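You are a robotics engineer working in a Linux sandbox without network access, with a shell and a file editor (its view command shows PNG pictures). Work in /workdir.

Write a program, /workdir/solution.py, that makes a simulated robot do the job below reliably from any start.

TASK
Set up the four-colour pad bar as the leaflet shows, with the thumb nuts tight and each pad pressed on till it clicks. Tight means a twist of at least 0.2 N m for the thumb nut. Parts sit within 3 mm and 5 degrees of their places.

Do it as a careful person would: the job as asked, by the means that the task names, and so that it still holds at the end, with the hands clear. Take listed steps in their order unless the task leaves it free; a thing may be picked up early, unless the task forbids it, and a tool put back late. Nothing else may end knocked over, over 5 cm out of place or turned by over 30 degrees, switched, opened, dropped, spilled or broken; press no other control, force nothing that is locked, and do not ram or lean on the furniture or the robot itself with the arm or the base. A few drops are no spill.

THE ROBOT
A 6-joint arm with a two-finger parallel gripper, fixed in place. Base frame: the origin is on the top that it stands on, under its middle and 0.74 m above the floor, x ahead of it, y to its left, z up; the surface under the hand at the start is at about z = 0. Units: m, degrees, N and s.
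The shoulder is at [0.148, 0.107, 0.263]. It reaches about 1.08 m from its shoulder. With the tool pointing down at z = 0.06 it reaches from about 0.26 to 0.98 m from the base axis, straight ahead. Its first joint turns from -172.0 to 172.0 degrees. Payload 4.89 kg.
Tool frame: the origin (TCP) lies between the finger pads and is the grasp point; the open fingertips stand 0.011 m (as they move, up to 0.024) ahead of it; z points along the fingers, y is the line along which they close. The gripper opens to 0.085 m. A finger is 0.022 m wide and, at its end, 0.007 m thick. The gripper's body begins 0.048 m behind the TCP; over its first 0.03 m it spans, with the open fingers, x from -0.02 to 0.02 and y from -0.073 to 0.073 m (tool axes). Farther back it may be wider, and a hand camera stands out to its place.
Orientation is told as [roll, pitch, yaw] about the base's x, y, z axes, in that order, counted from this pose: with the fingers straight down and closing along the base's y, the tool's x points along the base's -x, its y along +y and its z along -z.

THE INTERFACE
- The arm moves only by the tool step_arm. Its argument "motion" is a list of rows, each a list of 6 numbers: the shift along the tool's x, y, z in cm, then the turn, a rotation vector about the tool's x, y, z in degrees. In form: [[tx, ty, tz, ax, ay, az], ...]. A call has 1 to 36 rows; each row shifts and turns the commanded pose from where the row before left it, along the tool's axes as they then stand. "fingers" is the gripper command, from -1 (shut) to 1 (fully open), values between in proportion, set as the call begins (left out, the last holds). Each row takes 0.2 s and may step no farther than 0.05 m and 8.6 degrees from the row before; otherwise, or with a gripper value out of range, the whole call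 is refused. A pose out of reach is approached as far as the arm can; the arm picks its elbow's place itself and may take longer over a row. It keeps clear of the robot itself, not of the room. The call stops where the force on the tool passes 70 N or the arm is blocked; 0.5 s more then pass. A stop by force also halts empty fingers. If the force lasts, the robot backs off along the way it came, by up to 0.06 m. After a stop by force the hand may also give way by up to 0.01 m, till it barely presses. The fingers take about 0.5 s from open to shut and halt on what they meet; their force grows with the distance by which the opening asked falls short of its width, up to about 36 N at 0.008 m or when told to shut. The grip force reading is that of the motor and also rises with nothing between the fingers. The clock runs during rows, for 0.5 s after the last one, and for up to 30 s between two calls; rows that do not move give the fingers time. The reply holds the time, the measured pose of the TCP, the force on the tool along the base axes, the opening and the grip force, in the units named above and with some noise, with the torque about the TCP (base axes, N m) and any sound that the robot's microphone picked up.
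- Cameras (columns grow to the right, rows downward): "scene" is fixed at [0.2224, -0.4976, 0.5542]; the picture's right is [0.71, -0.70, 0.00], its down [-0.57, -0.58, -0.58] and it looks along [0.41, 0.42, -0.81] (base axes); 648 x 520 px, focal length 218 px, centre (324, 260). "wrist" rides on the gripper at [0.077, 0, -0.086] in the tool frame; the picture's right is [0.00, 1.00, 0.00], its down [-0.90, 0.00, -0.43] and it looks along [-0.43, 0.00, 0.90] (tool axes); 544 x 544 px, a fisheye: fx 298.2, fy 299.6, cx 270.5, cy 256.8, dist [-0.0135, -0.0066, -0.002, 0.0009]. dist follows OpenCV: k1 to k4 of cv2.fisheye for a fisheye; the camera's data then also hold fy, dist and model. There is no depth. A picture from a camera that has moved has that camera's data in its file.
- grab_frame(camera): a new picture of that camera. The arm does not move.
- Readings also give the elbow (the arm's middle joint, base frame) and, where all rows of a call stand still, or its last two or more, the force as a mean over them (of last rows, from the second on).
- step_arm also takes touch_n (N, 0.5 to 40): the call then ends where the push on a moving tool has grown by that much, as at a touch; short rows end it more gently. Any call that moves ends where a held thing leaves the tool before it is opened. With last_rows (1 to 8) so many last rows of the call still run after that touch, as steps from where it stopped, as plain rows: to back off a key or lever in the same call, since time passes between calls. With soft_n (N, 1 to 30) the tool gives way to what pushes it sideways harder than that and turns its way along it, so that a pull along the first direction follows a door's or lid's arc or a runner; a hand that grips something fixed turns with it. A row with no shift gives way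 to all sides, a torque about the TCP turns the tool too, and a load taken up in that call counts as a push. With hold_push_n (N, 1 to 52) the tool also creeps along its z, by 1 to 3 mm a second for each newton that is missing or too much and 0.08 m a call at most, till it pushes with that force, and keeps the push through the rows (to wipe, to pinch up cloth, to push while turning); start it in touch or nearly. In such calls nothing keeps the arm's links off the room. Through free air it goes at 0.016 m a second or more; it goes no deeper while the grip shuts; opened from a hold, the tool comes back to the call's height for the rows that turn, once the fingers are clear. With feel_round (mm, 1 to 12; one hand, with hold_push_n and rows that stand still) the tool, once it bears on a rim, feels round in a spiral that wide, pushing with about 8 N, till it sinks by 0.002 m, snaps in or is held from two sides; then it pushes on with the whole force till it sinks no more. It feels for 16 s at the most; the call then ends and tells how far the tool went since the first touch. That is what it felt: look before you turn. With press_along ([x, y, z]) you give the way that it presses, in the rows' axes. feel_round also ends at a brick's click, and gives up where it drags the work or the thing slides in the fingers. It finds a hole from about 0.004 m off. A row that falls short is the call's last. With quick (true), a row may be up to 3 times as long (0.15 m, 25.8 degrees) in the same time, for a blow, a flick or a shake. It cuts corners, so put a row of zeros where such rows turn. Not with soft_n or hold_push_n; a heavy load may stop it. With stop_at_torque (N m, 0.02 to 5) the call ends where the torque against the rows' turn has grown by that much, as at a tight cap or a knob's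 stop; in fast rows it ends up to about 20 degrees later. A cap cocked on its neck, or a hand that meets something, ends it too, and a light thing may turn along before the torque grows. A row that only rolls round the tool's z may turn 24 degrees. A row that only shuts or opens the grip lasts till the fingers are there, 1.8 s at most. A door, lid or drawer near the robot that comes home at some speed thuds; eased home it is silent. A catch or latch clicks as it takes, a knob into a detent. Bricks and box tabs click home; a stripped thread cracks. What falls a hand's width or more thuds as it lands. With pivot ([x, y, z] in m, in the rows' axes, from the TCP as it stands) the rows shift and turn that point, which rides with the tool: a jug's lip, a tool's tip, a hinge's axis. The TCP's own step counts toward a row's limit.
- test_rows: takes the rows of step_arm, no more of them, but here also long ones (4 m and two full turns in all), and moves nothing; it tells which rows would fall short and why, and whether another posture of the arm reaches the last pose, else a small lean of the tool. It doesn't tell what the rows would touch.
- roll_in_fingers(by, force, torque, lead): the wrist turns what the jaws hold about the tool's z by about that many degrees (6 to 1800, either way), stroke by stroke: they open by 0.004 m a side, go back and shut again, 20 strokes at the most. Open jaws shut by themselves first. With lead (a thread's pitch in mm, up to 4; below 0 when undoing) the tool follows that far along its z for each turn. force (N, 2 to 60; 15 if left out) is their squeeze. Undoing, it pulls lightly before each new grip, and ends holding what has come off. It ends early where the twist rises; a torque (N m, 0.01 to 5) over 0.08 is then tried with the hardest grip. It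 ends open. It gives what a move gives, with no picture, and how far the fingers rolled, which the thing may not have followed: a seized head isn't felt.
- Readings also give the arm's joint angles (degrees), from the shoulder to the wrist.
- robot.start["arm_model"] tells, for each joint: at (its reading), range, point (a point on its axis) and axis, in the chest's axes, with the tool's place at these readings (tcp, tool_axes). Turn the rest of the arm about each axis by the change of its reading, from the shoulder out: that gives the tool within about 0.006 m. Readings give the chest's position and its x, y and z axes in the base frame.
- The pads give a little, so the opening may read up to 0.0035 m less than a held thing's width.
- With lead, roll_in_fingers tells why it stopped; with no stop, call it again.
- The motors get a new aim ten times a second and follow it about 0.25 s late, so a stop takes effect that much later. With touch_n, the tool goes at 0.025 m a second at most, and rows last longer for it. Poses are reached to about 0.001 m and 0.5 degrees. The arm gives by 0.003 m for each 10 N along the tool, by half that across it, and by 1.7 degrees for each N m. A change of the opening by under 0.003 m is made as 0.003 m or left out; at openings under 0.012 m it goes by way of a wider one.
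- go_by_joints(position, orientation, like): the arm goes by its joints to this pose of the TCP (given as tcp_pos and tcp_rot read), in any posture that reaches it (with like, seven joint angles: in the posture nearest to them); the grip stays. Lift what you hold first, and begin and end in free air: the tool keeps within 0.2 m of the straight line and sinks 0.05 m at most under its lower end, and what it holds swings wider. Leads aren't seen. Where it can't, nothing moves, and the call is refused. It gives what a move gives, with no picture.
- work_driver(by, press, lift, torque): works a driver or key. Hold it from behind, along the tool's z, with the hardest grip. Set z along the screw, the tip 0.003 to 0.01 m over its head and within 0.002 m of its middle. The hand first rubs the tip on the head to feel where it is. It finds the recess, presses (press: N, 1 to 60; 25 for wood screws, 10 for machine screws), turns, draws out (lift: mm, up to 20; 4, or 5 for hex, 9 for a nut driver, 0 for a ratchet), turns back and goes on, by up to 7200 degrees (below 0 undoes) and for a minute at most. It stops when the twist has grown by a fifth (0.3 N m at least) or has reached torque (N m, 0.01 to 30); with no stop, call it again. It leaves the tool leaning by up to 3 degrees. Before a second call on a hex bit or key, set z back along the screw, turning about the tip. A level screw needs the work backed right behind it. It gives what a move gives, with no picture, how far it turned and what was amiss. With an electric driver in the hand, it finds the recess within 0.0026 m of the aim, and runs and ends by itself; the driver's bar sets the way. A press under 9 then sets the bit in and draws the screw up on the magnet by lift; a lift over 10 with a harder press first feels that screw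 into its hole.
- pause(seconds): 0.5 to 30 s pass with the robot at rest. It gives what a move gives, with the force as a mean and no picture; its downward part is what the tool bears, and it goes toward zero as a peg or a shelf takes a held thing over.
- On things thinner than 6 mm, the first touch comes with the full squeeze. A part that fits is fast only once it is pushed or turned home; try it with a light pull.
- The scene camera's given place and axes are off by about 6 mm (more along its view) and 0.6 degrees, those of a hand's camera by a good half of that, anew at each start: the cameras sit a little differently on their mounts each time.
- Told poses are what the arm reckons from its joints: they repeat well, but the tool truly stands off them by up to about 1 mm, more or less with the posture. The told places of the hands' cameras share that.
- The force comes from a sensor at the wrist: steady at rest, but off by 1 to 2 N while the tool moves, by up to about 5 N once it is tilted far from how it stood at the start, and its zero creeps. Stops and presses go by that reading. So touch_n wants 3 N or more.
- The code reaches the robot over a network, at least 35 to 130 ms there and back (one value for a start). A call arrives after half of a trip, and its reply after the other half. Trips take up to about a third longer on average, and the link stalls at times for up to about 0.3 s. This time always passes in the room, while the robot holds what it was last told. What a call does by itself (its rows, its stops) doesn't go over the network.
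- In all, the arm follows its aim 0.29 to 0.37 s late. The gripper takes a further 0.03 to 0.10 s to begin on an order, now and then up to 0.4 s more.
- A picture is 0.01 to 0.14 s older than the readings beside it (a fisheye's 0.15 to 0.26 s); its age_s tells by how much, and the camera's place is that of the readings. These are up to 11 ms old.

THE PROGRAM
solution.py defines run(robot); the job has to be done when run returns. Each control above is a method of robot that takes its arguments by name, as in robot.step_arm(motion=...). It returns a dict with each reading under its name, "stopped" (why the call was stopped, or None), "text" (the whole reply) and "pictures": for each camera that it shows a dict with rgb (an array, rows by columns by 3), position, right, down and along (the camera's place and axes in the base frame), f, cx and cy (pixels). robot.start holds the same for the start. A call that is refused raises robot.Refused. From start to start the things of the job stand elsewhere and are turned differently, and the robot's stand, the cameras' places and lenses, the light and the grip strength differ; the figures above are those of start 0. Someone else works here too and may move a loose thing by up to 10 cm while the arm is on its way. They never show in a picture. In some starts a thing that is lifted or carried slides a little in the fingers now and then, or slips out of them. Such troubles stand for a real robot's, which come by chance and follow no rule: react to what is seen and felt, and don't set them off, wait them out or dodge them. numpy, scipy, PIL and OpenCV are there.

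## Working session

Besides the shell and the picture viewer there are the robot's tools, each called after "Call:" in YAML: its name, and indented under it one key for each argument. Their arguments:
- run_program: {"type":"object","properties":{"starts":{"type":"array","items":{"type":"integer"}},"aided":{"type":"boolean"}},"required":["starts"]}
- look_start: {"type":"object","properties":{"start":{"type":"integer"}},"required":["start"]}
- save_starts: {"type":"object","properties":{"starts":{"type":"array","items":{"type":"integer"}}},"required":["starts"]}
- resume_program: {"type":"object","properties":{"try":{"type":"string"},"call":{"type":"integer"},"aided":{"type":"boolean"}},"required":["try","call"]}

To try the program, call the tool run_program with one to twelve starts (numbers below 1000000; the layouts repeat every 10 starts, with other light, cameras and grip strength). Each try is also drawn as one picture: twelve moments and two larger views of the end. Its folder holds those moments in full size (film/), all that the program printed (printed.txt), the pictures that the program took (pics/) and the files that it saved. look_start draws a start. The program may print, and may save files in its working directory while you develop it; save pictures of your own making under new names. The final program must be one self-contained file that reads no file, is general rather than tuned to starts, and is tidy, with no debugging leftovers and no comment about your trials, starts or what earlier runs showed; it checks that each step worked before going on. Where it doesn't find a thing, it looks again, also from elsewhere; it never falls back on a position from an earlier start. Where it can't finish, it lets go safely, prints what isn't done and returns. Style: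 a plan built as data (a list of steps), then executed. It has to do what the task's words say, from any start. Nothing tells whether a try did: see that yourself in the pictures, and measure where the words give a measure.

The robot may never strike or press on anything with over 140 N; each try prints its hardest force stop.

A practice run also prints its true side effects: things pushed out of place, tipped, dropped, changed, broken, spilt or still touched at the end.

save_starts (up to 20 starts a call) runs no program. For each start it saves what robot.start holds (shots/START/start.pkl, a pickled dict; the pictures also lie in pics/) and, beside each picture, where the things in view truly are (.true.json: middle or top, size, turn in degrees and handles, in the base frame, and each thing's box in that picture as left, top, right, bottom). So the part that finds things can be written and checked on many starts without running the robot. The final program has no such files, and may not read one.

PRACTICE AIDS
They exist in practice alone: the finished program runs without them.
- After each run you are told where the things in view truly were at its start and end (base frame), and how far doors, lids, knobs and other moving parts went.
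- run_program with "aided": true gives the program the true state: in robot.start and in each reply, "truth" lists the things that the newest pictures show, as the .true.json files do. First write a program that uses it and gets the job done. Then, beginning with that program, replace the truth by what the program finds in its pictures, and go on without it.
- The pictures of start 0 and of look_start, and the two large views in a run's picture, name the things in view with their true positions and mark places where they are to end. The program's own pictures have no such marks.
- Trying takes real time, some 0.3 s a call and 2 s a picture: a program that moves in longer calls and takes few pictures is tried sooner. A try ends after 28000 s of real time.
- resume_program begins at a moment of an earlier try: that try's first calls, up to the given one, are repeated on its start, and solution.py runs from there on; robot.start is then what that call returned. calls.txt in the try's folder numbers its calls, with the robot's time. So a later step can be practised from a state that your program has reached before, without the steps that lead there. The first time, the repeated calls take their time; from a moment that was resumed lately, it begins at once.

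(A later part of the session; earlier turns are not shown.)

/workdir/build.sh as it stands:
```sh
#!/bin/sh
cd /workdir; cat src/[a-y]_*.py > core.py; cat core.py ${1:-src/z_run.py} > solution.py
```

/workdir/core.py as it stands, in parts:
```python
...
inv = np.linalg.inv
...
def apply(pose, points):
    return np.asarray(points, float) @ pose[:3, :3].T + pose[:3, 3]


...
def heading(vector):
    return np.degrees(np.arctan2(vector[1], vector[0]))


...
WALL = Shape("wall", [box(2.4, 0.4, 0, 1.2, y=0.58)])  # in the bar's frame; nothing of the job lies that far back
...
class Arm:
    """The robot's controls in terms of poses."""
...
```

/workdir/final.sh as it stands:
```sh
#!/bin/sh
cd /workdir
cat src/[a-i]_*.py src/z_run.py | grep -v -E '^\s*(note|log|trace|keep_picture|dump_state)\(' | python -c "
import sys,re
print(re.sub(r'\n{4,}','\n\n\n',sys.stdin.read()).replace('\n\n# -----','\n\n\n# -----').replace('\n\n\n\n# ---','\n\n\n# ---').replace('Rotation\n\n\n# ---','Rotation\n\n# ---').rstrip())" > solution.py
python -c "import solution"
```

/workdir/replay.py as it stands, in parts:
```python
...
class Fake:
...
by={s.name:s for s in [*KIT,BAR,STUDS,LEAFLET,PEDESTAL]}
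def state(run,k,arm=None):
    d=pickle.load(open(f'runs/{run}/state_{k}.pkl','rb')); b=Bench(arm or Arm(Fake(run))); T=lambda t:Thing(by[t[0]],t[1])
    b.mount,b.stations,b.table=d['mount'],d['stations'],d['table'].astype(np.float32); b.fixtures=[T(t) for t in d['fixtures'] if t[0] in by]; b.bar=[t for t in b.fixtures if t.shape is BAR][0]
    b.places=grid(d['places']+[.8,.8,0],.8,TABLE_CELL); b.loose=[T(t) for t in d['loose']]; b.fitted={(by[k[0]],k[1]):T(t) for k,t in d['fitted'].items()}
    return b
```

```bash
cd /workdir; cat src/c_view.py src/d_fit.py; cat replay.py harness.py b6.py b7.py w9.py; diff src/z_run.py x3.py
```

```text
# ---------------------------------------------------------------- pictures

CAMERA_MOUNT = shift(0.077, 0, -0.086) @ turn(y=-25.52) @ turn(z=90)  # as told, in the tool frame
LENS_RADIUS = 315  # pixels; the fisheye is dark farther out


def tip_reach(gap):
    """How far the fingertips stand ahead of the TCP."""
    return np.interp(gap, (0, 0.026, 0.042, 0.05, 0.06, 0.085), (0.0242, 0.024, 0.0225, 0.0213, 0.019, 0.0112))


def hand_solids(gap):
    """The fingers, their links and the palm as convex solids in the tool frame."""
    tip, inner = tip_reach(gap), gap / 2

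    def section(half, near, far, z):
        return [[x, y, z] for x in (-half, half) for y in (near, far)]

    finger = (section(0.011, inner, inner + 0.007, tip) + section(0.011, inner, inner + 0.012, tip - 0.006)
              + section(0.011, inner, inner + 0.014, tip - 0.02))
    root = finger[8:] + section(0.014, inner, inner + 0.017, tip - 0.038)
    link = root[4:] + section(0.014, inner, inner + 0.032, tip - 0.048) + section(0.02, 0.01, 0.069, -0.075)
    solids = [np.array(solid) * [1, side, 1] for solid in (finger, root, link) for side in (-1, 1)]
    return solids + [box(0.075, 0.085, -0.085, -0.064)]


def tint(rgb):
    """Red against green and green against blue, which shade leaves alone, and the brightness."""
    logs = np.log(rgb + 6.0) + 0.08 * np.clip((rgb - 250) / 5, 0, 1)  # what reads as the limit is brighter still
    return np.stack([logs[..., 0] - logs[..., 1], logs[..., 1] - logs[..., 2], logs[..., 1]], -1)


def sample(image, pixels):
    pixels = pixels.astype(np.float32)
    flat = pixels.reshape(len(pixels), -1, 2)
    values = cv2.remap(np.asarray(image, np.float32), flat[..., 0], flat[..., 1], cv2.INTER_LINEAR)
    return values.reshape(pixels.shape[:-1] + image.shape[2:])


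class View:
    """A picture, sorted into colours, with the camera that took it."""

    def __init__(self, picture, mount=None, gap=0.085):
        self.rgb = picture["rgb"]
        self.focal = np.array([picture["f"], picture.get("fy", picture["f"])])
        self.centre = np.array([picture["cx"], picture["cy"]])
        self.dist = picture.get("dist")
        axes = np.array([picture["right"], picture["down"], picture["along"]]).T
        self.pose = shift(*picture["position"])
        self.pose[:3, :3] = Rotation.from_matrix(axes).as_matrix()
        self.open = np.full(self.rgb.shape[:2], mount is None, np.uint8)
        if mount is not None:
            self.tool = self.pose @ inv(CAMERA_MOUNT)
            self.pose = self.tool @ mount
            cv2.circle(self.open, tuple(int(c) for c in self.centre), LENS_RADIUS, 1, -1)
            for solid in hand_solids(gap):
                self.open &= 1 - self.mask(apply(self.tool, solid), 3)
        self.sort_colours()

    def sort_colours(self):
        """For each colour, the pixels that may have it."""
        tints = tint(cv2.GaussianBlur(self.rgb.astype(np.float32), (0, 0), 0.9))
        some = tints[::3, ::3][self.open[::3, ::3] > 0]
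        beige = some[((some > (-0.08, 0.1, 4.2)) & (some < (0.22, 0.35, np.inf))).all(1)]
        beige = beige if len(beige) > 100 else np.array([[0.07, 0.2, 5.0]])
        red, warm, light = np.moveaxis(tints - np.median(beige, 0), -1, 0)
        self.light = light.astype(np.float32)
        table_glares = np.percentile(beige[:, 0] + beige[:, 2], 95) > np.log(250)
        washed_out = table_glares & (tints[..., 0] + tints[..., 2] > np.log(255)) & (red < 0.1)
        yellow = (red > -0.16) & (red < 0.3) & (warm > 0.14)
        self.colours = {name: mask.astype(np.int8) for name, mask in {
            "table": ((abs(red) < 0.06) | washed_out) & (warm > -0.09) & (warm < 0.12) & (light > -1.3),
            "steel": (red > -0.2) & (red < 0.03) & (warm > -0.38) & (warm < -0.09) & (light > -1.2),
            "green": (red < -0.16) & (warm > 0.08),
            "red": (red > 0.17) & (warm < 0.15),
            "blue": (red < -0.14) & (warm < -0.34),
            "yellow": yellow,
            "brass": yellow | (tints[..., 2] > np.log(250)) & (red < 0.09) & (light > 0.05),  # it glares white
        }.items()}

    def sure(self, colour):
        """The pixels that surely have a colour, not being table in a glare."""
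        return self.colours[colour] * (1 - self.colours["table"])

    @property
    def eye(self):
        return self.pose[:3, 3]

    def project(self, points, pose=None):
        pose = self.pose if pose is None else pose
        local = (np.asarray(points) - pose[:3, 3]) @ pose[:3, :3]
        if self.dist is None:
            return self.centre + self.focal * local[..., :2] / np.maximum(local[..., 2:], 1e-3)
        off_axis = norm(local[..., :2], axis=-1, keepdims=True) + 1e-12
        angle = np.minimum(np.arctan2(off_axis, local[..., 2:]), 1.5)
        bent = angle * np.polyval([*self.dist[::-1], 1], angle ** 2)
        return self.centre + self.focal * local[..., :2] * bent / off_axis

    def silhouette(self, solid):
        """The corners of a convex solid's outline, anticlockwise as seen."""
        rays = solid - self.eye
        along = rays.mean(0)
        across = np.cross(along, [0.31, 0.95, 0.02])
        axes = np.array([across, np.cross(across, along) / norm(along)])
        flat = rays @ axes.T / np.maximum(rays @ along, 1e-6)[:, None]
        return solid[cv2.convexHull((1000 * flat).astype(np.float32), returnPoints=False)[:, 0]]

    def mask(self, solid, grow=0):
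        """The pixels that a convex solid covers."""
        outline = np.round(8 * self.project(along_loop(self.silhouette(solid), 0.008)[0])).astype(np.int32)
        mask = cv2.fillPoly(np.zeros(self.rgb.shape[:2], np.uint8), [outline], 1, shift=3)
        if grow:
            cv2.polylines(mask, [outline], True, int(grow > 0), 2 * abs(grow), shift=3)
        return mask

    def without(self, things):
        """The pixels that neither the hand nor these things cover."""
        free = self.open.copy()
        for thing in things:
            for solid in thing.shape.solids:
                free &= 1 - self.mask(apply(thing.pose, solid), 1)
        return free


def along_loop(corners, spacing):
    """Points along a closed polygon and its direction at each."""
    sides = np.roll(corners, -1, 0) - corners
    lengths = norm(sides, axis=1) + 1e-12
    ends = np.cumsum(lengths)
    count = int(np.clip(ends[-1] / spacing, 16, 240))
    at = (np.arange(count) + 0.5) * ends[-1] / count
    side = np.searchsorted(ends, at)
    ways = sides[side] / lengths[side, None]
    return corners[side] + ways * (at - ends[side] + lengths[side])[:, None], ways


# ---------------------------------------------------------------- fitting a shape to pictures

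ON_TABLE = (0.01, 0.01, 0, 0, 0, 10)  # how free a pose is along and about x, y and z
Edges = namedtuple("Edges", "points normals pixels weights")
FAR_REACH = 8  # pixels; beyond it only an edge between two colours can be told from others


def model_edges(view, thing):
    """Points on the edges that a camera sees of a thing, in its frame: (points, directions, inner colour, weight)."""
    shape, to_own = thing.shape, inv(thing.pose)
    if thing.shows_underside(view.eye):
        other = thing.turned_over()
        return [(apply(to_own @ other.pose, points), ways * [1, -1, -1], *rest)
                for points, ways, *rest in model_edges(view, other)]
    eye = apply(to_own, view.eye)
    spacing = max(3 * norm(eye) / view.focal[0], 0.0008)
    groups = []
    for solid, colour in shape.outlines:
        corners = apply(to_own, view.silhouette(apply(thing.pose, solid)))
        points, ways = along_loop(corners, spacing / 2 if colour == "upright" else spacing)
        keep = np.ones(len(points), bool)
        if colour == "upright":
            keep = points[:, 2] < solid[:, 2].max() - 0.004
        elif shape.kind == "holder":  # its sides mirror the table
            keep = points[:, 2] > shape.height - 1e-5
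        groups.append((points[keep], ways[keep], colour, 0.5 if colour == "metal" else 1.0))
    for rim in shape.rims:
        points, ways = along_loop(rim, spacing)
        side_shows = np.sum(np.cross(ways, UP) * (eye - points), 1) > 0
        if eye[2] > rim[0, 2]:
            groups.append((points[side_shows], ways[side_shows], None, 0.5))
            if not shape.outlines:
                groups.append((points[~side_shows], ways[~side_shows], None, 1.0))
    groups += [(*along_loop(hole, spacing / 2), None, 1.0) for hole in shape.holes if eye[2] > hole[0, 2]]
    return [group for group in groups if len(group[0])]


def hidden(eye, points, things):
    """Which points some things hide from the eye."""
    result = np.zeros(len(points), bool)
    for thing in things:
        own_eye, own_points = (apply(inv(thing.pose), p) for p in (eye, points))
        for planes in thing.shape.planes:
            start = own_points @ planes[:, :3].T + planes[:, 3] + 0.0002
            rate = (own_eye - own_points) @ planes[:, :3].T + 1e-12
            crossing = -start / rate
            enters = np.where(rate < 0, crossing, 0).max(1)
            result |= np.maximum(enters, 0) < np.where(rate > 0, crossing, 1).min(1)
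    return result


def match_edges(view, thing, reach, others):
    """Looks across each model edge that is in sight, up to reach pixels either way, for the edge in the picture."""
    found = [(np.zeros((0, 3)), np.zeros((0, 2)), np.zeros((0, 2)), np.zeros(0))]
    offsets, rgb = np.arange(-2 * reach - 4, 2 * reach + 5) / 2, view.rgb.astype(np.float32)
    for points, ways, colour, weight in model_edges(view, thing):
        if reach > FAR_REACH and colour not in view.colours:
            continue
        in_place = apply(thing.pose, points)
        pixels = view.project(in_place)
        tangents = view.project(apply(thing.pose, points + 1e-4 * ways)) - pixels
        tangents /= norm(tangents, axis=1, keepdims=True) + 1e-12
        normals = tangents[:, ::-1] * [-1, 1]
        lines = pixels[:, None] + normals[:, None] * offsets[:, None]
        profile = sum(sample(rgb, lines + tangents[:, None] * step) for step in (-1, 0, 1)) / 3
        slope = norm(profile[:, 6:-2] - profile[:, 2:-6], axis=2) / 2
        score = slope * np.exp(-0.5 * (offsets[4:-4] / reach) ** 2)
        if colour in view.colours:
            inside, outside = sample(view.colours[colour], lines), sample(view.sure(colour), lines)
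            on_steel = (colour == "steel" and reach < FAR_REACH) & (inside.min(1, keepdims=True) > 0.5)
            score *= 0.1 + 0.5 * on_steel + np.clip(inside[:, :-8] - outside[:, 8:], 0, 1)
        elif colour:  # bright steel is full of reflections, so the edge is the one with even ground outside it
            light = sample(view.light, lines)
            score *= np.exp(-4 * abs(light[:, 8:] - np.median(light[:, -4:], axis=1, keepdims=True)))
        peaks = np.pad((slope[:, 1:-1] >= slope[:, :-2]) & (slope[:, 1:-1] > slope[:, 2:]), ((0, 0), (1, 1)))
        best = np.clip(np.argmax(score * peaks, 1), 1, slope.shape[1] - 2)
        rows = np.arange(len(points))
        before, at, after = (slope[rows, best + k] for k in (-1, 0, 1))
        offset = offsets[4 + best] + 0.25 * (before - after) / np.minimum(before - 2 * at + after, -1e-6)
        strength = np.clip((score * peaks)[rows, best] / 12, 0, 1)
        weights = weight * strength * (strength > 0.15)
        shown = (sample(view.open, lines).min(1) > 0.5) & ~hidden(view.eye, in_place, [thing, *others])
        matches = pixels + normals * np.clip(offset, -reach, reach)[:, None]
        found.append([column[shown] for column in (points, normals, matches, weights)])
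    return Edges(*(np.concatenate(column) for column in zip(*found)))


def nudge(pose, change, axes=np.eye(4)):
    """A pose shifted and turned about its own origin, along and about the given axes."""
    frame = placed(axes, pose[:3, 3])
    return frame @ shift(*change[:3]) @ turn(*change[3:]) @ inv(frame) @ pose


def fit_all(views, things, freedom=ON_TABLE, reaches=(6, 3, 2), axes=np.eye(4), others=(), mount_freedom=(0,) * 6):
    """Moves things, and if allowed the camera on its mount, till the models' edges lie on those seen.

    Returns the moved things and for each the share of its edge points that found their edge.
    """
    things = [Thing(thing.shape, thing.pose) for thing in things]
    scale = np.concatenate([*[freedom] * len(things), mount_freedom])
    total = np.zeros(len(scale))

    def levers(points, pull, frame):
        return np.hstack([pull @ frame[:3, :3], np.radians(np.cross(points - frame[:3, 3], pull)) @ frame[:3, :3]])

    for reach in reaches:
        matches = [(view, k, match_edges(view, thing, reach, others))
                   for view in views for k, thing in enumerate(things)]
        for _ in range(4):
            normal, gradient, hits = np.eye(len(scale)), -total, [[] for _ in things]
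            for view, k, edges in matches:
                points = apply(things[k].pose, edges.points)
                across = np.sum(edges.normals * (view.project(points + 1e-5 * np.eye(4, 3)[:, None]) - edges.pixels), 2)
                miss, pull = across[3], (across[:3] - across[3]).T / 1e-5
                rows = np.zeros((len(miss), len(scale)))
                rows[:, 6 * k:6 * k + 6] = levers(points, pull, placed(axes, things[k].pose[:3, 3]))
                rows[:, -6:] = -levers(points, pull, view.pose)
                rows *= scale
                weighted = rows.T * edges.weights / (1 + (4 * miss / reach) ** 2)
                normal, gradient = normal + weighted @ rows, gradient - weighted @ miss
                hits[k].extend((abs(miss) < 1) & (edges.weights > 0))
            step = np.linalg.solve(normal, gradient)
            total += step
            *changes, camera = (step * scale).reshape(-1, 6)
            for thing, change in zip(things, changes):
                thing.pose = nudge(thing.pose, change, axes)
            for view in views:
                view.pose = nudge(view.pose, camera, view.pose)
    return things, [np.sum(h) / max(len(h), 12) for h in hits]


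def fit(views, thing, reaches=None, **options):
    """Fits one thing; unless told otherwise, it may lie about a centimetre off."""
    widest = 0.011 * views[0].focal[0] / norm(thing.middle - views[0].eye)
    reaches = reaches or [*np.geomspace(widest, 2, 4).round().astype(int), 2]
    things, support = fit_all(views, [thing], reaches=reaches, **options)
    return things[0], support[0]



def best_fit(fits):
    return max(fits, key=lambda pair: pair[1])
from core import *
import core, json, glob, time
from PIL import Image
def picture(f):
    d=json.load(open(f)); d['rgb']=np.array(Image.open(f[:-4]+'png').convert('RGB')); return d
class Fake:
    def __init__(s,run):
        fs=[f for f in sorted(glob.glob(f'runs/{run}/pics/*_wrist.json')) if 'true' not in f]
        s.fs=fs[1:]; w=picture(fs[0]); s.pose=View(w,CAMERA_MOUNT).tool; s.gap=.085
        s.start=s.reply(); s.start['pictures']=dict(wrist=w,scene=picture(f'runs/{run}/pics/000_scene.json'))
    def reply(s):
        return dict(t=0,tcp_pos=s.pose[:3,3],tcp_rot=Rotation.from_matrix((s.pose@turn(y=180))[:3,:3]).as_euler('xyz',degrees=True),finger_gap=s.gap,wrist_force=[0,0,0],text='',stopped=None)
    def step_arm(s,motion,**k):
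        for r in motion: s.pose=s.pose@shift(*np.array(r[:3])/100)@turn(*r[3:])
        return s.reply()
    def grab_frame(s,camera): return dict(pictures=dict(wrist=picture(s.fs.pop(0))))
    def test_rows(s,motion): return dict(text='')
def surveyed(run):
    a=Arm(Fake(run)); b=Bench(a); b.survey(); return b
def draw(b,extra=()):
    im=cv2.cvtColor(np.clip(b.table*2500+(b.table>0)*60,0,255).astype(np.uint8),cv2.COLOR_GRAY2BGR); im=cv2.resize(im,None,fx=2,fy=2)
    for t in b.things()+list(extra): cv2.polylines(im,[cv2.convexHull((b.cells(t.corners)*2).round().astype(np.int32))],True,(0,0,255),1)
    return im[::-1].copy()
if __name__=='__main__':
    import sys; from montage import mont
    cv2.imwrite('v/a.png',mont([draw(surveyed(r)) for r in sys.argv[1:]],3))
by={s.name:s for s in [*KIT,BAR,STUDS,LEAFLET,PEDESTAL]}
def state(run,k,arm=None):
    d=pickle.load(open(f'runs/{run}/state_{k}.pkl','rb')); b=Bench(arm or Arm(Fake(run))); T=lambda t:Thing(by[t[0]],t[1])
    b.mount,b.stations,b.table=d['mount'],d['stations'],d['table'].astype(np.float32); b.fixtures=[T(t) for t in d['fixtures'] if t[0] in by]; b.bar=[t for t in b.fixtures if t.shape is BAR][0]
    b.places=grid(d['places']+[.8,.8,0],.8,TABLE_CELL); b.loose=[T(t) for t in d['loose']]; b.fitted={(by[k[0]],k[1]):T(t) for k,t in d['fitted'].items()}
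    return b
"""python harness.py RUN K body.py : solution.py that restores state K of RUN; prints the call to resume from"""
import sys,pickle,base64,zlib,subprocess,numpy as np
run,k,body=sys.argv[1:4]
d=pickle.load(open(f'runs/{run}/state_{k}.pkl','rb'))
blob=base64.b64encode(zlib.compress(pickle.dumps(d))).decode()
open('x2.py','w').write(f'''
def restore(robot):
    import base64, zlib
    d = pickle.loads(zlib.decompress(base64.b64decode("{blob}")))
    by = {{s.name: s for s in [*KIT, BAR, STUDS, LEAFLET, PEDESTAL, WALL]}}
    T = lambda t: Thing(by[t[0]], t[1])
    arm = Arm(robot); b = Bench(arm)
    b.mount, b.stations, b.table = d["mount"], d["stations"], d["table"].astype(np.float32)
    b.fixtures = [T(t) for t in d["fixtures"]]; b.bar = [t for t in b.fixtures if t.shape is BAR][0]
    b.places = grid(d["places"] + [.8, .8, 0], .8, TABLE_CELL); b.loose = [T(t) for t in d["loose"]]
    b.fitted = {{(by[k[0]], k[1]): T(t) for k, t in d["fitted"].items()}}
    return arm, b
FIRST = {k}
'''+open('src/z_run.py').read()+open(body).read())
subprocess.run(['./build.sh','x2.py'])
calls=[l.split() for l in open(f'runs/{run}/calls.txt')]
print('t',d['t'],'call',[c for c in calls if c[3]=='step_arm' and float(c[1])<=d['t']+0.06][-1])

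def run(robot):
    arm, bench = restore(robot)
    fitter = Fitter(arm, bench); h = fitter.handler
    for part in sorted(bench.parts(HOLDER), key=awkwardness):
        part.pose = raised(part.pose @ turn(y=0.2), 0.0002)
        grip = h.choose(part, tipping_grips(part, (112, 106)))
        log("flip grip", part.middle, grip and lean(grip.tool))
        if grip:
            break
    h.pick(part, grip)
    tool = next(h.restings(()))
    bench.travel(raised(tool, 0.065), h.load)
    log("left", arm.feel_down(0.075, 4))
    part = h.release()
    log("released", lean(part.pose), part.middle)
    arm.go(raised(arm.pose, 0.1))
    place = part.middle
    facings = heading(SHOULDER - place) + np.array([-135, -45, 45, 135])
    log("before examine", arm.reply["t"])
    bench.lose(HOLDER, place)
    dump_state(bench, 4)
    bench.search(HOLDER)
    log([(p.middle, lean(p.pose)) for p in bench.loose if p.shape is HOLDER])

def run(robot):
    arm, bench = restore(robot)
    fitter = Fitter(arm, bench)
    bench.lose(HOLDER, np.array([0.63, -0.46, 0.05]))
    bench.search(HOLDER)
    log([(p.middle, lean(p.pose)) for p in bench.loose if p.shape is HOLDER])
    log(execute(PLAN[4:8], fitter))
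from w8 import *
import core, sys
core.log=lambda *a:None
exec(open('src/z_run.py').read())
def scatter(b,rng):
    b.loose=[]
    for shape,n in KIT.items():
        for _ in range(n):
            while True:
                lo,hi={'spacer':(-.40,0),'holder':(0,.48)}.get(shape.kind,(-.34,.38))
                p=apply(b.bar.pose,[rng.uniform(lo,hi),rng.uniform(-.27,.19),0]); p[2]=0
                pose=lying(shape,p,rng.uniform(0,360)) if shape is PADS['green'] else shift(*p)@turn(z=rng.uniform(0,360))
                t=Thing(shape,pose)
                if not .17<apart(p,SHOULDER)<1.03 or b.inside_table(p).item()<.04: continue
                if room_around(t,b.loose)<.016 or room_around(t,[b.bar])<.002 or room_around(t,[f for f in b.fixtures if f.shape in(LEAFLET,PEDESTAL)])<.01: continue
                if b.bar.distance([p+.003*UP])<0.01 or any(o.distance([p+.003*UP])<0 for o in b.loose): continue
                b.loose.append(t); break
class Mock(Handler):
    events=None
    def pick(s,part,grip):
        s.width,s.footings=grip.width,inv(part.pose)@[grip.frame,shift(*part.middle[:2])]
        s.bench.loose.remove(part); s.load=Thing(part.shape,inv(grip.tool)@part.pose); s.arm.pose=raised(grip.tool,.02); s.arm.gap=grip.width
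        s.last=(part.shape.name,180-round(lean(grip.tool)),round(lean(part.pose)))
    def set_down(s,shun=()):
        tool=next(s.restings(shun),None)
        if tool is None: raise Setback('no room')
        part=at_rest(Thing(s.load.shape,tool@s.load.pose)); s.bench.loose.append(part); s.load=None; s.arm.pose=raised(tool,.07); s.events.append(('R',*s.last,round(lean(part.pose))))
    def drag(s,part):
        plan=s.plan_drag(part)
        if plan: part.pose=shift(*plan[1])@part.pose; s.arm.pose=raised(shift(*plan[1])@plan[0].tool,.05); s.events.append(('D',part.shape.name))
        return bool(plan)
def ok(tool):
    st=posture(tool); return abs(st.spin)<172 and st.stretch<.815 and st.radius>.2
def trial(seed,show=False):
    rng=np.random.default_rng(seed); b=state(RUNS[seed%10],0); b.fixtures.append(Thing(WALL,b.bar.pose)); scatter(b,rng); a=b.arm
    a.can_go=lambda *g: all(map(ok,way_through(a.pose,g))); a.pose=pointing_down(b.bar.middle+.2*UP,0); a.gap=.085
    f=Fitter(a,b); h=f.handler=Mock(a,b); h.events=[]; t0=time.process_time()
    def doubt(p): b.culprit=p
    b.doubt=doubt
    for n,step in enumerate(PLAN):
        seat=f.seat(step)
        for attempt in range(2):
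            try:
                h.obtain(step.shape,lambda part,grip: not step.shape.is_plate or in_reach(seat@inv(part.pose)@grip.tool))
                if not step.shape.is_plate: seat=seat@turn(z=heading(f.over(step,0)[:,0])-heading((seat@inv(h.load.pose))[:,0]))
                goal=raised(seat@inv(h.load.pose),step.entry+.025)
                if not b.route(goal,h.load): raise Setback('no route')
                a.pose=goal; h.load=None; b.fitted[step.shape,step.colour]=Thing(step.shape,seat); break
            except Setback as e:
                err=e; h.events.append(('S',str(e)))
                if h.load: h.set_down()
                a.pose=pointing_down(b.bar.middle+.2*UP,0); a.gap=.085
        else:
            ps=[p for p in b.loose if p.shape is step.shape]
            print(seed,'FAIL',n,err,[(apply(inv(b.bar.pose),p.middle)[:2].round(3).tolist(),round(apart(p.middle,SHOULDER),2),round(lean(p.pose))) for p in ps],h.events[-4:],flush=True)
            im=draw(b); cv2.imwrite(f'v/syn_{seed}.png',im); return b,h,step
    print(seed,'ok',len(h.events),[e for e in h.events if e[0]=='S'],round(time.process_time()-t0),flush=True)
if __name__=='__main__':
    for s in eval(sys.argv[1]): trial(s)
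59a60,87
> 
> 
> _travel, _run, _carry = Bench.travel, run, Fitter.carry_out
> DROPS, RNG, NOW = {}, [None], [None]
> def carry_out(self, step):
>     NOW[0] = (step.shape.name, step.colour)
>     return _carry(self, step)
> Fitter.carry_out = carry_out
> def travel(self, goal, load=None, opening=0.0):
>     arm = self.arm
>     if load and DROPS.get(NOW[0], 0) < 2 and RNG[0].random() < 0.62:
>         stops = self.route(goal, load, opening)
>         if stops:
>             DROPS[NOW[0]] = DROPS.get(NOW[0], 0) + 1
>             poses = way_through(arm.pose, stops, CARRYING_STEP)
>             k = int(RNG[0].integers(1, max(min(len(poses) - 1, 18), 2)))
>             gap = arm.gap
>             arm.take(arm.robot.step_arm(motion=rows_along(arm.pose, poses[:k]))); arm.pose = poses[k - 1]
>             arm.follow(poses[k:k + 2] or [arm.pose], fingers=finger_command(gap + 0.008))
>             arm.follow([raised(arm.pose, 0.01)], fingers=finger_command(max(gap - 0.012, 0.013)))
>             log("  . DROPPED", load.shape.name, arm.pose[:3, 3] * 1000, k, len(poses), arm.gap)
>             raise Setback("dropped on purpose")
>     return _travel(self, goal, load, opening)
> Bench.travel = travel
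> def run(robot):
>     RNG[0] = np.random.default_rng(int(robot.start["pictures"]["wrist"]["rgb"].sum()) + SEED)
>     _run(robot)
> SEED = 0
```

```bash
cd /workdir; ./final.sh; cp solution.py sol_pre039.py; cp -r src src_before_bar; ls runs/038_start56 | head -20; grep -n "SETBACK\|DROPPED\|any way\|==" runs/038_start56/log.txt | tail -40; grep -n "71\|70\.\|force" runs/038_start56/log.txt | grep -v "hold_push\|left\|agree" | cut -c1-400 | tail
```

```text
calls.txt
film
film.png
k022_look.jpg
k022_look.pkl
k025_grip.jpg
k025_grip.pkl
k027_hand.jpg
k027_hand.pkl
k029_hand.jpg
k029_hand.pkl
k031_set.jpg
k031_set.pkl
k032_look.jpg
k032_look.pkl
k035_grip.jpg
k035_grip.pkl
k047_examine.jpg
k047_examine.pkl
k048_look.jpg
180:  . == nut blue 1630.1
182:  . DROPPED nut [ 546.32 -176.77  123.04] 2 31 0.0128
183:  . SETBACK dropped on purpose
184:  . any way up nut [ 545.69 -176.09    6.01] 1.091 1.935
186:  . DROPPED nut [ 579.37 -158.61  122.9 ] 11 29 0.0136
187:  . SETBACK dropped on purpose
188:  . any way up nut [ 570.45 -195.58    6.14] 1.377 1.927
204:  . == nut yellow 1952.0
206:  . any way up nut [1069.9   187.92    9.1 ] 10.02 0.861
207:  . any way up nut [1072.11  189.51   -3.95] 125.457 0.801
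208:  . any way up nut [1056.08  261.38   12.37] 43.335 0.572
210:  . SETBACK no nut was found
212:  . any way up nut [1063.5   189.1    13.54] 107.08 0.746
213:  . any way up nut [1069.06  209.54   -2.92] 125.997 0.553
214:  . any way up nut [934.48 270.62  10.02] 88.005 0.557
215:  . SETBACK no nut was found
216:  . any way up nut [1063.18  190.92   13.56] 107.264 0.907
217:  . any way up nut [1068.13  216.13   -2.95] 125.861 0.699
218:  . any way up nut [1062.44  272.5    59.83] 91.893 0.521
219:  . SETBACK no nut was found
220:  . any way up nut [1065.29  188.36   15.44] 116.703 0.613
221:  . any way up nut [1068.45  210.43   -2.49] 125.213 0.76
222:  . any way up nut [1062.88  273.21   59.7 ] 89.999 0.713
223:  . SETBACK no nut was found
224:  . any way up nut [1069.77  187.63   12.05] 108.573 0.687
225:  . any way up nut [1087.74  283.34   11.65] 87.07 0.6
226:  . any way up nut [1051.5   255.8    48.28] 97.445 0.311
227:  . SETBACK no nut was found
228:  . any way up nut [1062.57  243.6    15.6 ] 123.442 0.267
229:  . any way up nut [1063.49  233.45    0.8 ] 125.052 0.673
230:  . any way up nut [1068.31  188.55   10.8 ] 110.441 0.65
231:  . SETBACK no nut was found
232:  . any way up nut [1062.23  249.74   13.85] 139.251 0.411
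233:  . any way up nut [1053.32  253.57   13.78] 79.738 0.436
234:  . any way up nut [1067.75  217.56   -2.56] 125.4 0.739
235:  . SETBACK no nut was found
237:  . any way up nut [1065.02  190.74    8.9 ] 107.159 0.591
238:  . any way up nut [1068.49  211.53   -2.96] 124.976 0.68
239:  . any way up nut [924.27 246.22  33.41] 92.288 0.017
240:  . SETBACK no nut was found
148:    t1299 [0.477, -0.1269, 0.0715] F [0.15 1.01 0.53] T [-0.16, 0.0, 0.02] gap 0.0364 0.1 {} fingers rolled: 392.0 strokes: 5 stopped: the twist at the wrist rose to the torque asked for
157:    t1366 [0.909, 0.1813, 0.2707] F [-0.7 -2.1  5.7] T [0.16, 0.06, 0.06] gap 0.0856 0.0 {'fingers': 1.0} stopped in row 36: the force on the tool passed its limit at 71 N (the readings are from after the stop); the commanded pose is now the measured one
159:  . SETBACK stopped in row 36: the force on the tool passed its limit at 71 N (the readings are from after the stop); the commanded pose is now the measured one
161:    t1388 [0.4711, -0.1834, 0.1209] F [0.63 0.58 0.12] T [-0.04, 0.0, 0.03] gap 0.0332 0.1 {'fingers': -0.21882352941176475} heard: thud
162:  . DROPPED nut [ 471.34 -183.45  131.11] 9 16 0.0132
176:    t1628 [0.5589, -0.1271, 0.083] F [-0.06 -0.03  0.61] T [0.02, -0.04, 0.03] gap 0.0364 0.1 {} fingers rolled: 407.0 strokes: 5 stopped: the twist at the wrist rose to the torque asked for
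188:  . any way up nut [ 570.45 -195.58    6.14] 1.377 1.927
196:    t1848 [0.6409, -0.1271, 0.0735] F [-0.1   0.75  0.47] T [-0.09, -0.03, 0.01] gap 0.036 0.0 {} fingers rolled: 900.0 strokes: 7
214:  . any way up nut [934.48 270.62  10.02] 88.005 0.557
222:  . any way up nut [1062.88  273.21   59.7 ] 89.999 0.713
```

```bash
cd /workdir; cat w26.py; cat w8.py; cat w31.py; cat montage.py; cat ed.py
```

```text
from replay import *
b=state('035_start68',4,Arm(Fake('033_start68')))
fs=sorted(glob.glob('runs/035_start68/pics/*_wrist.json'))[-6:]
views=[View(picture(f),b.mount,.085) for f in fs]
print('standing',find_parts(views[:2],{HOLDER:1},b.known()))
print('blobs',[p for p in islice((p for p in blobs(views[:2],HOLDER,b.known(),b.bar.middle) if b.inside_table(p+ring(.04,0)).any()),4)])
p=find_any_way_up(views[2:],HOLDER,b.known(),np.array([.625,-.43,.01]))
print(p.pose.round(3),lean(p.pose),p.corners[:,2].min())
b.loose.append(p)
for v in views:
    q,s=b.refit(v,p); print(round(s,2),round(likeness(v,q,v.open),2),round(filled(v,q),2),(q.middle-p.middle)*1000, lean(right_way_round([v],q).pose), np.allclose(right_way_round([v],q).pose,q.pose))
g=righting_grips(p); print(len(g),[(round(lean(x.tool)),round(lean(inv(x.frame)@p.pose)),round(x.cost,1)) for x in g[:8]])
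print(len(list(clear_grips(p,g,b.things(p)))))
for yaw in range(0,360,30):
    q=Thing(HOLDER,nudge(p.pose,(0,0,0,0,0,yaw))); g=righting_grips(q); print(yaw,len(g),len(list(clear_grips(q,g,b.things(p)))), len(tipping_grips(q,[lean(q.pose)])))
from replay import *
RUNS={0:'018_start0',1:'027_start31',2:'027_start22',3:'026_start13',4:'027_start34',5:'027_start25',6:'027_start26',7:'027_start27',8:'026_start8',9:'027_start39'}
if __name__=='__main__':
    im=np.full((700,1300,3),255,np.uint8); P=lambda p:(np.array(p)[...,:2]*[1000,-1000]+[650,250]).astype(np.int32)
    col={'spacer':(0,160,0),'holder':(90,90,90),'nut':(0,140,255),'pad':(200,0,200)}
    for k,r in RUNS.items():
        b=state(r,0); T=inv(b.bar.pose)
        print(k,'base in bar frame',apply(T,SHOULDER)[:2].round(3),'heading',round(heading(b.bar.pose[:,0])),'bar',b.bar.middle[:2].round(3),'leaflet',[(apply(T,t.pose[:3,3])[:2].round(2),round(heading((T@t.pose)[:,0]))) for t in b.fixtures if t.shape is LEAFLET],
          'min room',round(min(room_around(p,[q for q in b.loose if q is not p]) for p in b.loose),3),'bar room',round(min(room_around(p,[b.bar]) for p in b.loose),3),'inside',round(float(min(b.inside_table(p.middle).item() for p in b.loose)),3))
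        for p in b.loose: cv2.polylines(im,[cv2.convexHull(P(apply(T,p.corners)))],True,col[p.shape.kind],1)
        cv2.circle(im,tuple(P(apply(T,SHOULDER)).tolist()),6,(255,0,0),-1)
    cv2.polylines(im,[cv2.convexHull(P(BAR.corners))],True,(0,0,255),2)
    cv2.imwrite('v/a.png',im)
import glob,pickle,re,numpy as np
rows=[]
for f in sorted(glob.glob('runs/0[23]*/log.txt')):
    run=f.split('/')[1]; st=sorted(glob.glob(f'runs/{run}/state_*.pkl'))
    if not st: continue
    d=pickle.load(open(st[0],'rb')); bar=[t[1] for t in d['fixtures'] if t[0]=='bar'][0]; cur=None
    for l in open(f):
        m=re.match(r'    t(\d+) \[(.*?)\].*stopped in row (\d+): the held thing left',l)
        m2=re.match(r'  \. DROPPED.*\[(.*?)\]',l)
        if m or m2:
            if cur: rows.append(cur)
            p=np.array(eval(m[2])) if m else np.array([float(x) for x in m2[1].split()])/1000
            q=(np.linalg.inv(bar)@np.r_[p,1])[:3]
            cur=dict(run=run,nat=bool(m),p=p,q=q,kind=None,end=None)
        m=re.match(r'  \. any way up (.*?) \[(.*?)\] ([\d.]+) ([-\d.]+)',l)
        if m and cur and cur['end'] is None:
            cur['kind']=cur['kind'] or m[1].split()[-1]
            if float(m[4])>1.35: cur['end']=np.array([float(x) for x in m[2].split()])/1000; cur['lean']=float(m[3])
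    if cur: rows.append(cur)
for kind in ('nut','pad','holder','spacer'):
    print(kind)
    out=[]
    for r in sorted([r for r in rows if r['kind']==kind],key=lambda r:r['p'][2]):
        over=abs(r['q'][0])<.185 and abs(r['q'][1])<.065
        out.append(f"{'N' if r['nat'] else 'f'}{'B' if over else ''} z{r['p'][2]*1000:.0f} "+(f"d{np.linalg.norm((r['end']-r['p'])[:2])*1000:.0f} l{r['lean']:.0f}" if r['end'] is not None else f"LOST {r['run']} {r['q'][:2].round(2)}"))
    print(' | '.join(out))
import sys,cv2,numpy as np
def mont(ims,cols):
    h=max(i.shape[0] for i in ims); w=max(i.shape[1] for i in ims)
    rows=(len(ims)+cols-1)//cols
    out=np.zeros((rows*h,cols*w,3),np.uint8)
    for k,i in enumerate(ims):
        out[k//cols*h:k//cols*h+i.shape[0],k%cols*w:k%cols*w+i.shape[1]]=i
    return out
if __name__=='__main__':
    cv2.imwrite(sys.argv[1],mont([cv2.imread(f) for f in sys.argv[3:]],int(sys.argv[2])))
def sub(p,*pairs):
    p='/workdir/src/'+p; s=open(p).read()
    for a,b in pairs:
        assert a in s,(p,a)
        s=s.replace(a,b)
    open(p,'w').write(s)
def between(p,a,b,new):
    p='/workdir/src/'+p; s=open(p).read(); i=s.index(a); j=s.index(b,i) if b else len(s); open(p,'w').write(s[:i]+new+s[j:])
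```

```bash
cd /workdir; export OMP_NUM_THREADS=1 OPENBLAS_NUM_THREADS=1; sed -n 150,160p runs/038_start56/log.txt | cut -c1-250; awk '$2>1300 && $2<1380' runs/038_start56/calls.txt | cut -c1-150; ./build.sh; cat > w32.py <<'E'
from replay import *
by['wall']=WALL
b=state('038_start56',9,Arm(Fake('033_start68')))
for t in b.fixtures: print(t.shape.name,t.pose[:3,3].round(3),round(heading(t.pose[:,0])))
T=inv(b.bar.pose)
print(apply(T,[.909,.1813,.27]))
for t in b.fixtures: print(t.shape.name,apply(T,t.pose[:3,3]).round(3))
E
python w32.py; ls runs/038_start56/pics | tail -3
```

```text
  . inspect [-0.11 -0.02 -0.4 ] 0.926 1.0
  . holder [-0.37  0.18] [0.   0.   0.08]
  . == nut red 1300.4
  . gripped [0.94 0.01 0.3 ] 0.916 1.0 0.024
    t1315 [0.4951, -0.2938, 0.1211] F [0.28 0.49 0.49] T [-0.02, -0.04, 0.03] gap 0.0324 0.0 {'fingers': -0.24705882352941178} heard: thud, thud
  . DROPPED nut [ 495.36 -293.84  131.33] 5 15 0.0132
  . SETBACK dropped on purpose
    t1366 [0.909, 0.1813, 0.2707] F [-0.7 -2.1  5.7] T [0.16, 0.06, 0.06] gap 0.0856 0.0 {'fingers': 1.0} stopped in row 36: the force on the tool passed its limit at 71 N (the readings are from after the stop); the commanded pose is now the measured
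  . agree [-10.38 -15.3    0.  ] [ 2.01  1.79 -0.56]
  . SETBACK stopped in row 36: the force on the tool passed its limit at 71 N (the readings are from after the stop); the commanded pose is now the measured one
  . gripped [0.86 0.06 0.12] 0.977 0.996 0.025
619 1300.4 s step_arm
620 1300.4 s grab_frame
621 1301.0 s test_rows
622 1301.3 s test_rows
623 1301.5 s test_rows
624 1301.6 s test_rows
625 1304.7 s step_arm
626 1304.7 s grab_frame
627 1306.5 s step_arm
628 1309.0 s step_arm
629 1310.4 s step_arm
630 1310.5 s grab_frame
631 1312.0 s step_arm
632 1312.2 s test_rows
633 1313.8 s step_arm
634 1315.3 s step_arm
635 1316.6 s step_arm
636 1316.7 s test_rows
637 1320.2 s step_arm
638 1320.3 s grab_frame
639 1320.5 s test_rows
640 1324.4 s step_arm
641 1324.4 s grab_frame
642 1324.6 s test_rows
643 1330.5 s step_arm
644 1330.6 s grab_frame
645 1331.1 s test_rows
646 1337.2 s step_arm
647 1337.2 s grab_frame
648 1337.4 s test_rows
649 1340.3 s step_arm
650 1340.4 s grab_frame
651 1340.5 s test_rows
652 1343.4 s step_arm
653 1343.5 s grab_frame
654 1343.7 s test_rows
655 1350.2 s step_arm
656 1350.3 s grab_frame
657 1350.5 s test_rows
658 1353.3 s step_arm
659 1353.4 s grab_frame
660 1353.5 s test_rows
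661 1356.4 s step_arm
662 1356.5 s grab_frame
663 1357.6 s test_rows
664 1366.0 s step_arm
665 1366.2 s test_rows
666 1371.3 s step_arm
667 1371.3 s grab_frame
668 1371.7 s test_rows
669 1371.8 s test_rows
670 1372.0 s test_rows
671 1376.3 s step_arm
672 1376.3 s grab_frame
673 1377.9 s step_arm
pedestal [0. 0. 0.] 0
wall [ 0.6 -0.1  0. ] 0
bar [ 0.6 -0.1  0. ] 0
leaflet [0.69 0.08 0.  ] -9
[0.31 0.28 0.27]
pedestal [-0.6  0.1  0. ]
wall [0. 0. 0.]
bar [-0.  0.  0.]
leaflet [0.09 0.17 0.  ]
996_wrist.png
999_wrist.json
999_wrist.png
```

```bash
cd /workdir; export OMP_NUM_THREADS=1 OPENBLAS_NUM_THREADS=1; cat >> w31.py <<'E'
print()
for r in rows:
    if r['nat']: print(r['run'],r['kind'],(r['q']*1000).round(), 'B' if abs(r['q'][0])<.195 and abs(r['q'][1])<.075 else '', None if r['end'] is None else ((r['end']*1000).round(),round(r['lean'])))
E
python w31.py | sed -n '9,$p'
```

```text
026_start3 spacer [-232.  -71.  111.]  (array([ 149., -309.,   10.]), 0)
026_start3 spacer [-226.  -69.  108.]  (array([ 148., -310.,   10.]), 0)
026_start3 holder [301.  32.  44.]  (array([ 594., -610.,    5.]), 2)
026_start3 nut [ 115. -231.  103.]  (array([ 276., -665.,    6.]), 1)
026_start8 pad [-42. 118. 111.]  (array([ 366., -622.,   20.]), 155)
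027_start22 spacer [ -60. -119.  106.]  (array([ 543., -164.,    4.]), 0)
027_start22 holder [ 54. -91. 136.]  (array([ 679., -146.,   12.]), 15)
027_start22 nut [-102.   40.  120.] B (array([629., 123.,   6.]), 178)
027_start22 nut [  20. -140.   91.]  (array([ 603., -259.,   13.]), 91)
027_start22 pad [-212.   12.  133.]  (array([355., -33.,  26.]), 0)
027_start25 spacer [-129. -197.  118.]  (array([307., 464.,  10.]), 0)
027_start27 holder [321.  53. 110.]  (array([937., -37.,   4.]), 1)
027_start31 spacer [-316.   12.  150.]  (array([275., -65.,   5.]), 0)
027_start31 nut [ 41.  62. 117.] B (array([638., -20.,   7.]), 1)
027_start31 nut [ 48.  62. 118.] B (array([711.,  23.,  12.]), 90)
027_start31 pad [  17. -175.  103.]  (array([ 618., -270.,   26.]), 0)
027_start39 nut [ 182. -149.  113.]  (array([ 483., -662.,    6.]), 171)
031_start57 spacer [-201. -157.  115.]  (array([ 404., -252.,    5.]), 0)
031_start59 holder [324.  16.  91.]  (array([ 766., -612.,    5.]), 0)
031_start59 nut [ 93. -76. 113.]  (array([ 380., -381.,   12.]), 90)
033_start62 spacer [-219. -147.   91.]  (array([ 356., -151.,    5.]), 0)
033_start63 nut [-75. -71. 109.] B (array([ 259., -463.,    9.]), 176)
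033_start63 nut [-219.   -8.  118.]  (array([ 158., -340.,   11.]), 89)
033_start63 pad [ 319. -246.  137.]  (array([ 417., -822.,   24.]), 0)
033_start65 spacer [-347.   25.   47.]  (array([ 74., 251.,   6.]), 0)
037_start82 nut [-104.   42.  122.] B (array([471.,  26.,   6.]), 1)
037_start96 holder [ 233. -131.  136.]  (array([ 844., -226.,    5.]), 1)
038_start52 holder [122.  -0. 113.] B None
038_start55 holder [  39. -180.   44.]  (array([275., 640.,   5.]), 1)
038_start55 nut [ -42. -201.   47.]  (array([288., 552.,   6.]), 0)
038_start55 pad [123. -65. 110.] B (array([182., 749.,  22.]), 1)
038_start57 holder [ 178. -180.   92.]  (array([ 830., -226.,   10.]), 7)
038_start57 holder [ 122. -119.   91.]  (array([ 712., -204.,   12.]), 9)
```

```bash
cd /workdir; for s in 51 52 53 54 55; do echo "== $s"; grep -n "SETBACK\|DROPPED\|any way\|==\|RELOC\|DRAG" runs/038_start$s/log.txt | awk '/==/{buf=""} {buf=buf"\n"$0} END{print buf}' | head -14 | cut -c1-160; ls runs/038_start$s/film | tail -2; done
```

```text
== 51

193:  . == nut yellow 2096.3
195:  . DROPPED nut [699.82 -99.98 127.11] 7 11 0.0132
196:  . SETBACK dropped on purpose
197:  . any way up nut [684.16 -79.5   35.66] 88.956 1.354
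198:  . RELOCATE red pad [ 0.81 -0.05  0.02] lean 0.0 to 0.0 tilt 180.0 0.493
200:  . DROPPED red pad [806.89 -50.83 129.88] 3 26 0.0312
201:  . SETBACK dropped on purpose
202:  . RELOCATE blue pad [ 0.62 -0.27  0.03] lean 0.0 to 0.0 tilt 180.0 0.317
205:  . RELOCATE green pad [ 0.74 -0.3   0.02] lean 97.0 to 14.0 tilt 159.0 2.503
208:  . SETBACK there is no way to grip the nut
209:  . any way up nut [684.02 -79.17  35.78] 89.593 1.435
210:  . SETBACK there is no way to grip the nut
211:  . any way up nut [684.18 -79.37  35.35] 88.537 1.406
10_2668s.png
11_3166s.png
== 52

130:  . == holder yellow 1309.2
131:  . RELOCATE holder [ 1.   -0.11  0.  ] lean 0.0 to 0.0 tilt 160.0 1.692
135:  . DROPPED holder [730.42 -60.77 124.57] 17 21 0.0304
136:  . SETBACK dropped on purpose
137:  . any way up holder [ 787.2  -112.33   10.04] 14.208 1.869
138:  . RELOCATE holder [ 0.79 -0.11  0.01] lean 14.208 to 0.0 tilt 164.193 2.527
143:  . SETBACK stopped in row 16: the held thing left the tool; the commanded pose is now the measured one
144:  . any way up holder [ 895.6  -403.25   32.9 ] 83.999 0.464
145:  . any way up holder [ 829.39 -375.3    47.83] 90.107 0.449
146:  . any way up holder [ 206.23 -384.41   27.79] 45.308 0.473
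147:  . any way up holder [ 465.74 -401.07   26.1 ] 53.28 0.477
148:  . any way up holder [ 520.19 -389.73   45.8 ] 59.069 0.493
149:  . any way up holder [ 211.69 -400.09   21.82] 91.503 0.566
10_3209s.png
11_3453s.png
== 53

88:  . == holder blue 723.0
89:  . RELOCATE holder [ 0.35 -0.56  0.01] lean 11.455 to 0.0 tilt 168.545 0.391
91:  . DROPPED holder [ 339.95 -577.61  100.8 ] 5 8 0.03
92:  . SETBACK dropped on purpose
93:  . any way up holder [ 354.49 -563.54    4.86] 1.101 1.993
95:  . DROPPED holder [ 386.63 -449.68  120.17] 12 14 0.03
96:  . SETBACK dropped on purpose
97:  . any way up holder [ 205.61 -755.76   16.98] 33.272 0.378
98:  . any way up holder [  91.54 -655.05   36.06] 77.678 0.316
99:  . any way up holder [ 158.59 -695.27   39.27] 65.184 0.488
100:  . any way up holder [  21.14 -141.53   35.  ] 44.72 -0.147
101:  . any way up holder [  42.23 -157.46   55.91] 17.559 0.274
102:  . any way up holder [  55.07 -137.86   47.1 ] 72.342 0.132
10_1675s.png
11_2005s.png
== 54

98:  . == holder blue 1050.1
100:  . DROPPED holder [641.2  -94.12 120.31] 15 17 0.03
101:  . SETBACK dropped on purpose
102:  . any way up holder [ 755.99 -449.39   46.13] 61.146 0.447
103:  . any way up holder [ 726.54 -434.56   44.01] 67.412 0.447
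104:  . any way up holder [678.31 -73.45  31.46] 18.222 1.114
105:  . any way up holder [ 471.1  -450.1    50.11] 77.012 0.472
106:  . any way up holder [ 196.32 -445.49   32.19] 62.113 0.418
107:  . any way up holder [ 276.21 -434.09    9.72] 4.312 0.492
108:  . any way up holder [ 410.53 -453.44   42.37] 50.571 0.477
109:  . any way up holder [ 466.97 -452.85   45.89] 81.786 0.526
110:  . any way up holder [ 315.57 -455.     34.91] 49.568 0.486
111:  . DRAG holder [ 1.06 -0.2   0.  ] [-0.16  0.09  0.  ] tilt 145.0
10_1905s.png
11_2288s.png
== 55

341:  . == blue pad blue 3261.1
343:  . DROPPED blue pad [ 70.71 641.56 142.99] 17 22 0.0312
344:  . SETBACK dropped on purpose
345:  . any way up blue pad [ 90.2  598.75  59.04] 161.852 1.097
347:  . any way up blue pad [-221.22  127.76   27.18] 172.828 0.782
348:  . any way up blue pad [-204.    123.57   26.33] 159.176 0.915
349:  . any way up blue pad [ 90.28 600.15  60.87] 133.777 1.201
350:  . any way up blue pad [-199.94  117.84   22.64] 162.153 0.766
351:  . any way up blue pad [-210.32  119.36   23.88] 150.62 0.851
352:  . any way up blue pad [-204.13  120.75   25.31] 157.111 0.85
353:  . any way up blue pad [ 90.68 599.62  61.75] 124.531 1.159
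354:  . any way up blue pad [-202.59   56.13   26.34] 130.254 0.815
355:  . SETBACK no blue pad was found
10_4795s.png
11_5448s.png
```

```bash
cd /workdir; export OMP_NUM_THREADS=1 OPENBLAS_NUM_THREADS=1; for s in 51 52 53 54 55; do echo "== $s"; ls runs/038_start$s | grep "examine.jpg" | tr '\n' ' '; ls runs/038_start$s | grep state_ | tr '\n' ' '; echo; ls runs/038_start$s/pics | wc -l; grep "^ *[0-9]* " runs/038_start$s/calls.txt | wc -l; done; ls runs/038_start52/pics | head -8
```

```text
== 51
k045_examine.jpg k061_examine.jpg k096_examine.jpg k111_examine.jpg k146_examine.jpg k162_examine.jpg k189_examine.jpg k205_examine.jpg k232_examine.jpg k248_examine.jpg k274_examine.jpg k289_examine.jpg k324_examine.jpg k339_examine.jpg k381_examine.jpg k430_examine.jpg k466_examine.jpg k475_examine.jpg k484_examine.jpg k489_examine.jpg k495_examine.jpg k508_examine.jpg k517_examine.jpg k522_examine.jpg k528_examine.jpg k540_examine.jpg k549_examine.jpg k554_examine.jpg k559_examine.jpg k571_examine.jpg k577_examine.jpg k582_examine.jpg k600_examine.jpg k607_examine.jpg state_0.pkl state_1.pkl state_10.pkl state_11.pkl state_2.pkl state_3.pkl state_4.pkl state_5.pkl state_6.pkl state_7.pkl state_8.pkl state_9.pkl 
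706
1363
== 52
k037_examine.jpg k053_examine.jpg k087_examine.jpg k102_examine.jpg k121_examine.jpg k137_examine.jpg k161_examine.jpg k196_examine.jpg k223_examine.jpg k238_examine.jpg k273_examine.jpg k288_examine.jpg k325_examine.jpg k350_examine.jpg k355_examine.jpg k360_examine.jpg k371_examine.jpg k376_examine.jpg k381_examine.jpg k396_examine.jpg k401_examine.jpg k406_examine.jpg k418_examine.jpg k423_examine.jpg k429_examine.jpg k447_examine.jpg k452_examine.jpg k457_examine.jpg k469_examine.jpg k474_examine.jpg k479_examine.jpg k494_examine.jpg k500_examine.jpg k505_examine.jpg k517_examine.jpg k522_examine.jpg k527_examine.jpg k542_examine.jpg k547_examine.jpg k552_examine.jpg k564_examine.jpg k569_examine.jpg k574_examine.jpg k589_examine.jpg k594_examine.jpg k599_examine.jpg k611_examine.jpg k616_examine.jpg k621_examine.jpg k636_examine.jpg k641_examine.jpg k646_examine.jpg state_0.pkl state_1.pkl state_2.pkl state_3.pkl state_4.pkl state_5.pkl state_6.pkl state_7.pkl 
894
1571
== 53
k037_examine.jpg k078_examine.jpg k093_examine.jpg k152_examine.jpg k167_examine.jpg k193_examine.jpg k208_examine.jpg k213_examine.jpg k218_examine.jpg k230_examine.jpg k235_examine.jpg k240_examine.jpg k255_examine.jpg k261_examine.jpg k266_examine.jpg state_0.pkl state_1.pkl state_2.pkl state_3.pkl state_4.pkl state_5.pkl state_6.pkl 
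698
1338
== 54
k035_examine.jpg k051_examine.jpg k098_examine.jpg k113_examine.jpg k147_examine.jpg k162_examine.jpg k188_examine.jpg k205_examine.jpg k228_examine.jpg k255_examine.jpg k260_examine.jpg k265_examine.jpg k277_examine.jpg k282_examine.jpg k287_examine.jpg k302_examine.jpg k307_examine.jpg k312_examine.jpg k391_examine.jpg state_0.pkl state_1.pkl state_2.pkl state_3.pkl state_4.pkl state_5.pkl state_6.pkl 
760
1352
== 55
k036_examine.jpg k053_examine.jpg k073_examine.jpg k098_examine.jpg k1001_examine.jpg k1017_examine.jpg k1022_examine.jpg k1027_examine.jpg k131_examine.jpg k157_examine.jpg k196_examine.jpg k213_examine.jpg k259_examine.jpg k264_examine.jpg k269_examine.jpg k285_examine.jpg k290_examine.jpg k312_examine.jpg k335_examine.jpg k370_examine.jpg k403_examine.jpg k418_examine.jpg k432_examine.jpg k466_examine.jpg k483_examine.jpg k534_examine.jpg k547_examine.jpg k560_examine.jpg k618_examine.jpg k634_examine.jpg k673_examine.jpg k704_examine.jpg k711_examine.jpg k715_examine.jpg k727_examine.jpg k732_examine.jpg k736_examine.jpg k752_examine.jpg k756_examine.jpg k761_examine.jpg k773_examine.jpg k778_examine.jpg k782_examine.jpg k798_examine.jpg k802_examine.jpg k815_examine.jpg k820_examine.jpg k824_examine.jpg k840_examine.jpg k844_examine.jpg k849_examine.jpg k861_examine.jpg k866_examine.jpg k870_examine.jpg k886_examine.jpg k890_examine.jpg k895_examine.jpg k907_examine.jpg k912_examine.jpg k916_examine.jpg k933_examine.jpg k937_examine.jpg k950_examine.jpg k955_examine.jpg k959_examine.jpg k975_examine.jpg k979_examine.jpg k992_examine.jpg k997_examine.jpg state_0.pkl state_1.pkl state_10.pkl state_11.pkl state_12.pkl state_13.pkl state_14.pkl state_2.pkl state_3.pkl state_4.pkl state_5.pkl state_6.pkl state_7.pkl state_8.pkl state_9.pkl 
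1300
2470
000_scene.json
000_scene.png
000_wrist.json
000_wrist.png
004_wrist.json
004_wrist.png
008_wrist.json
008_wrist.png
```

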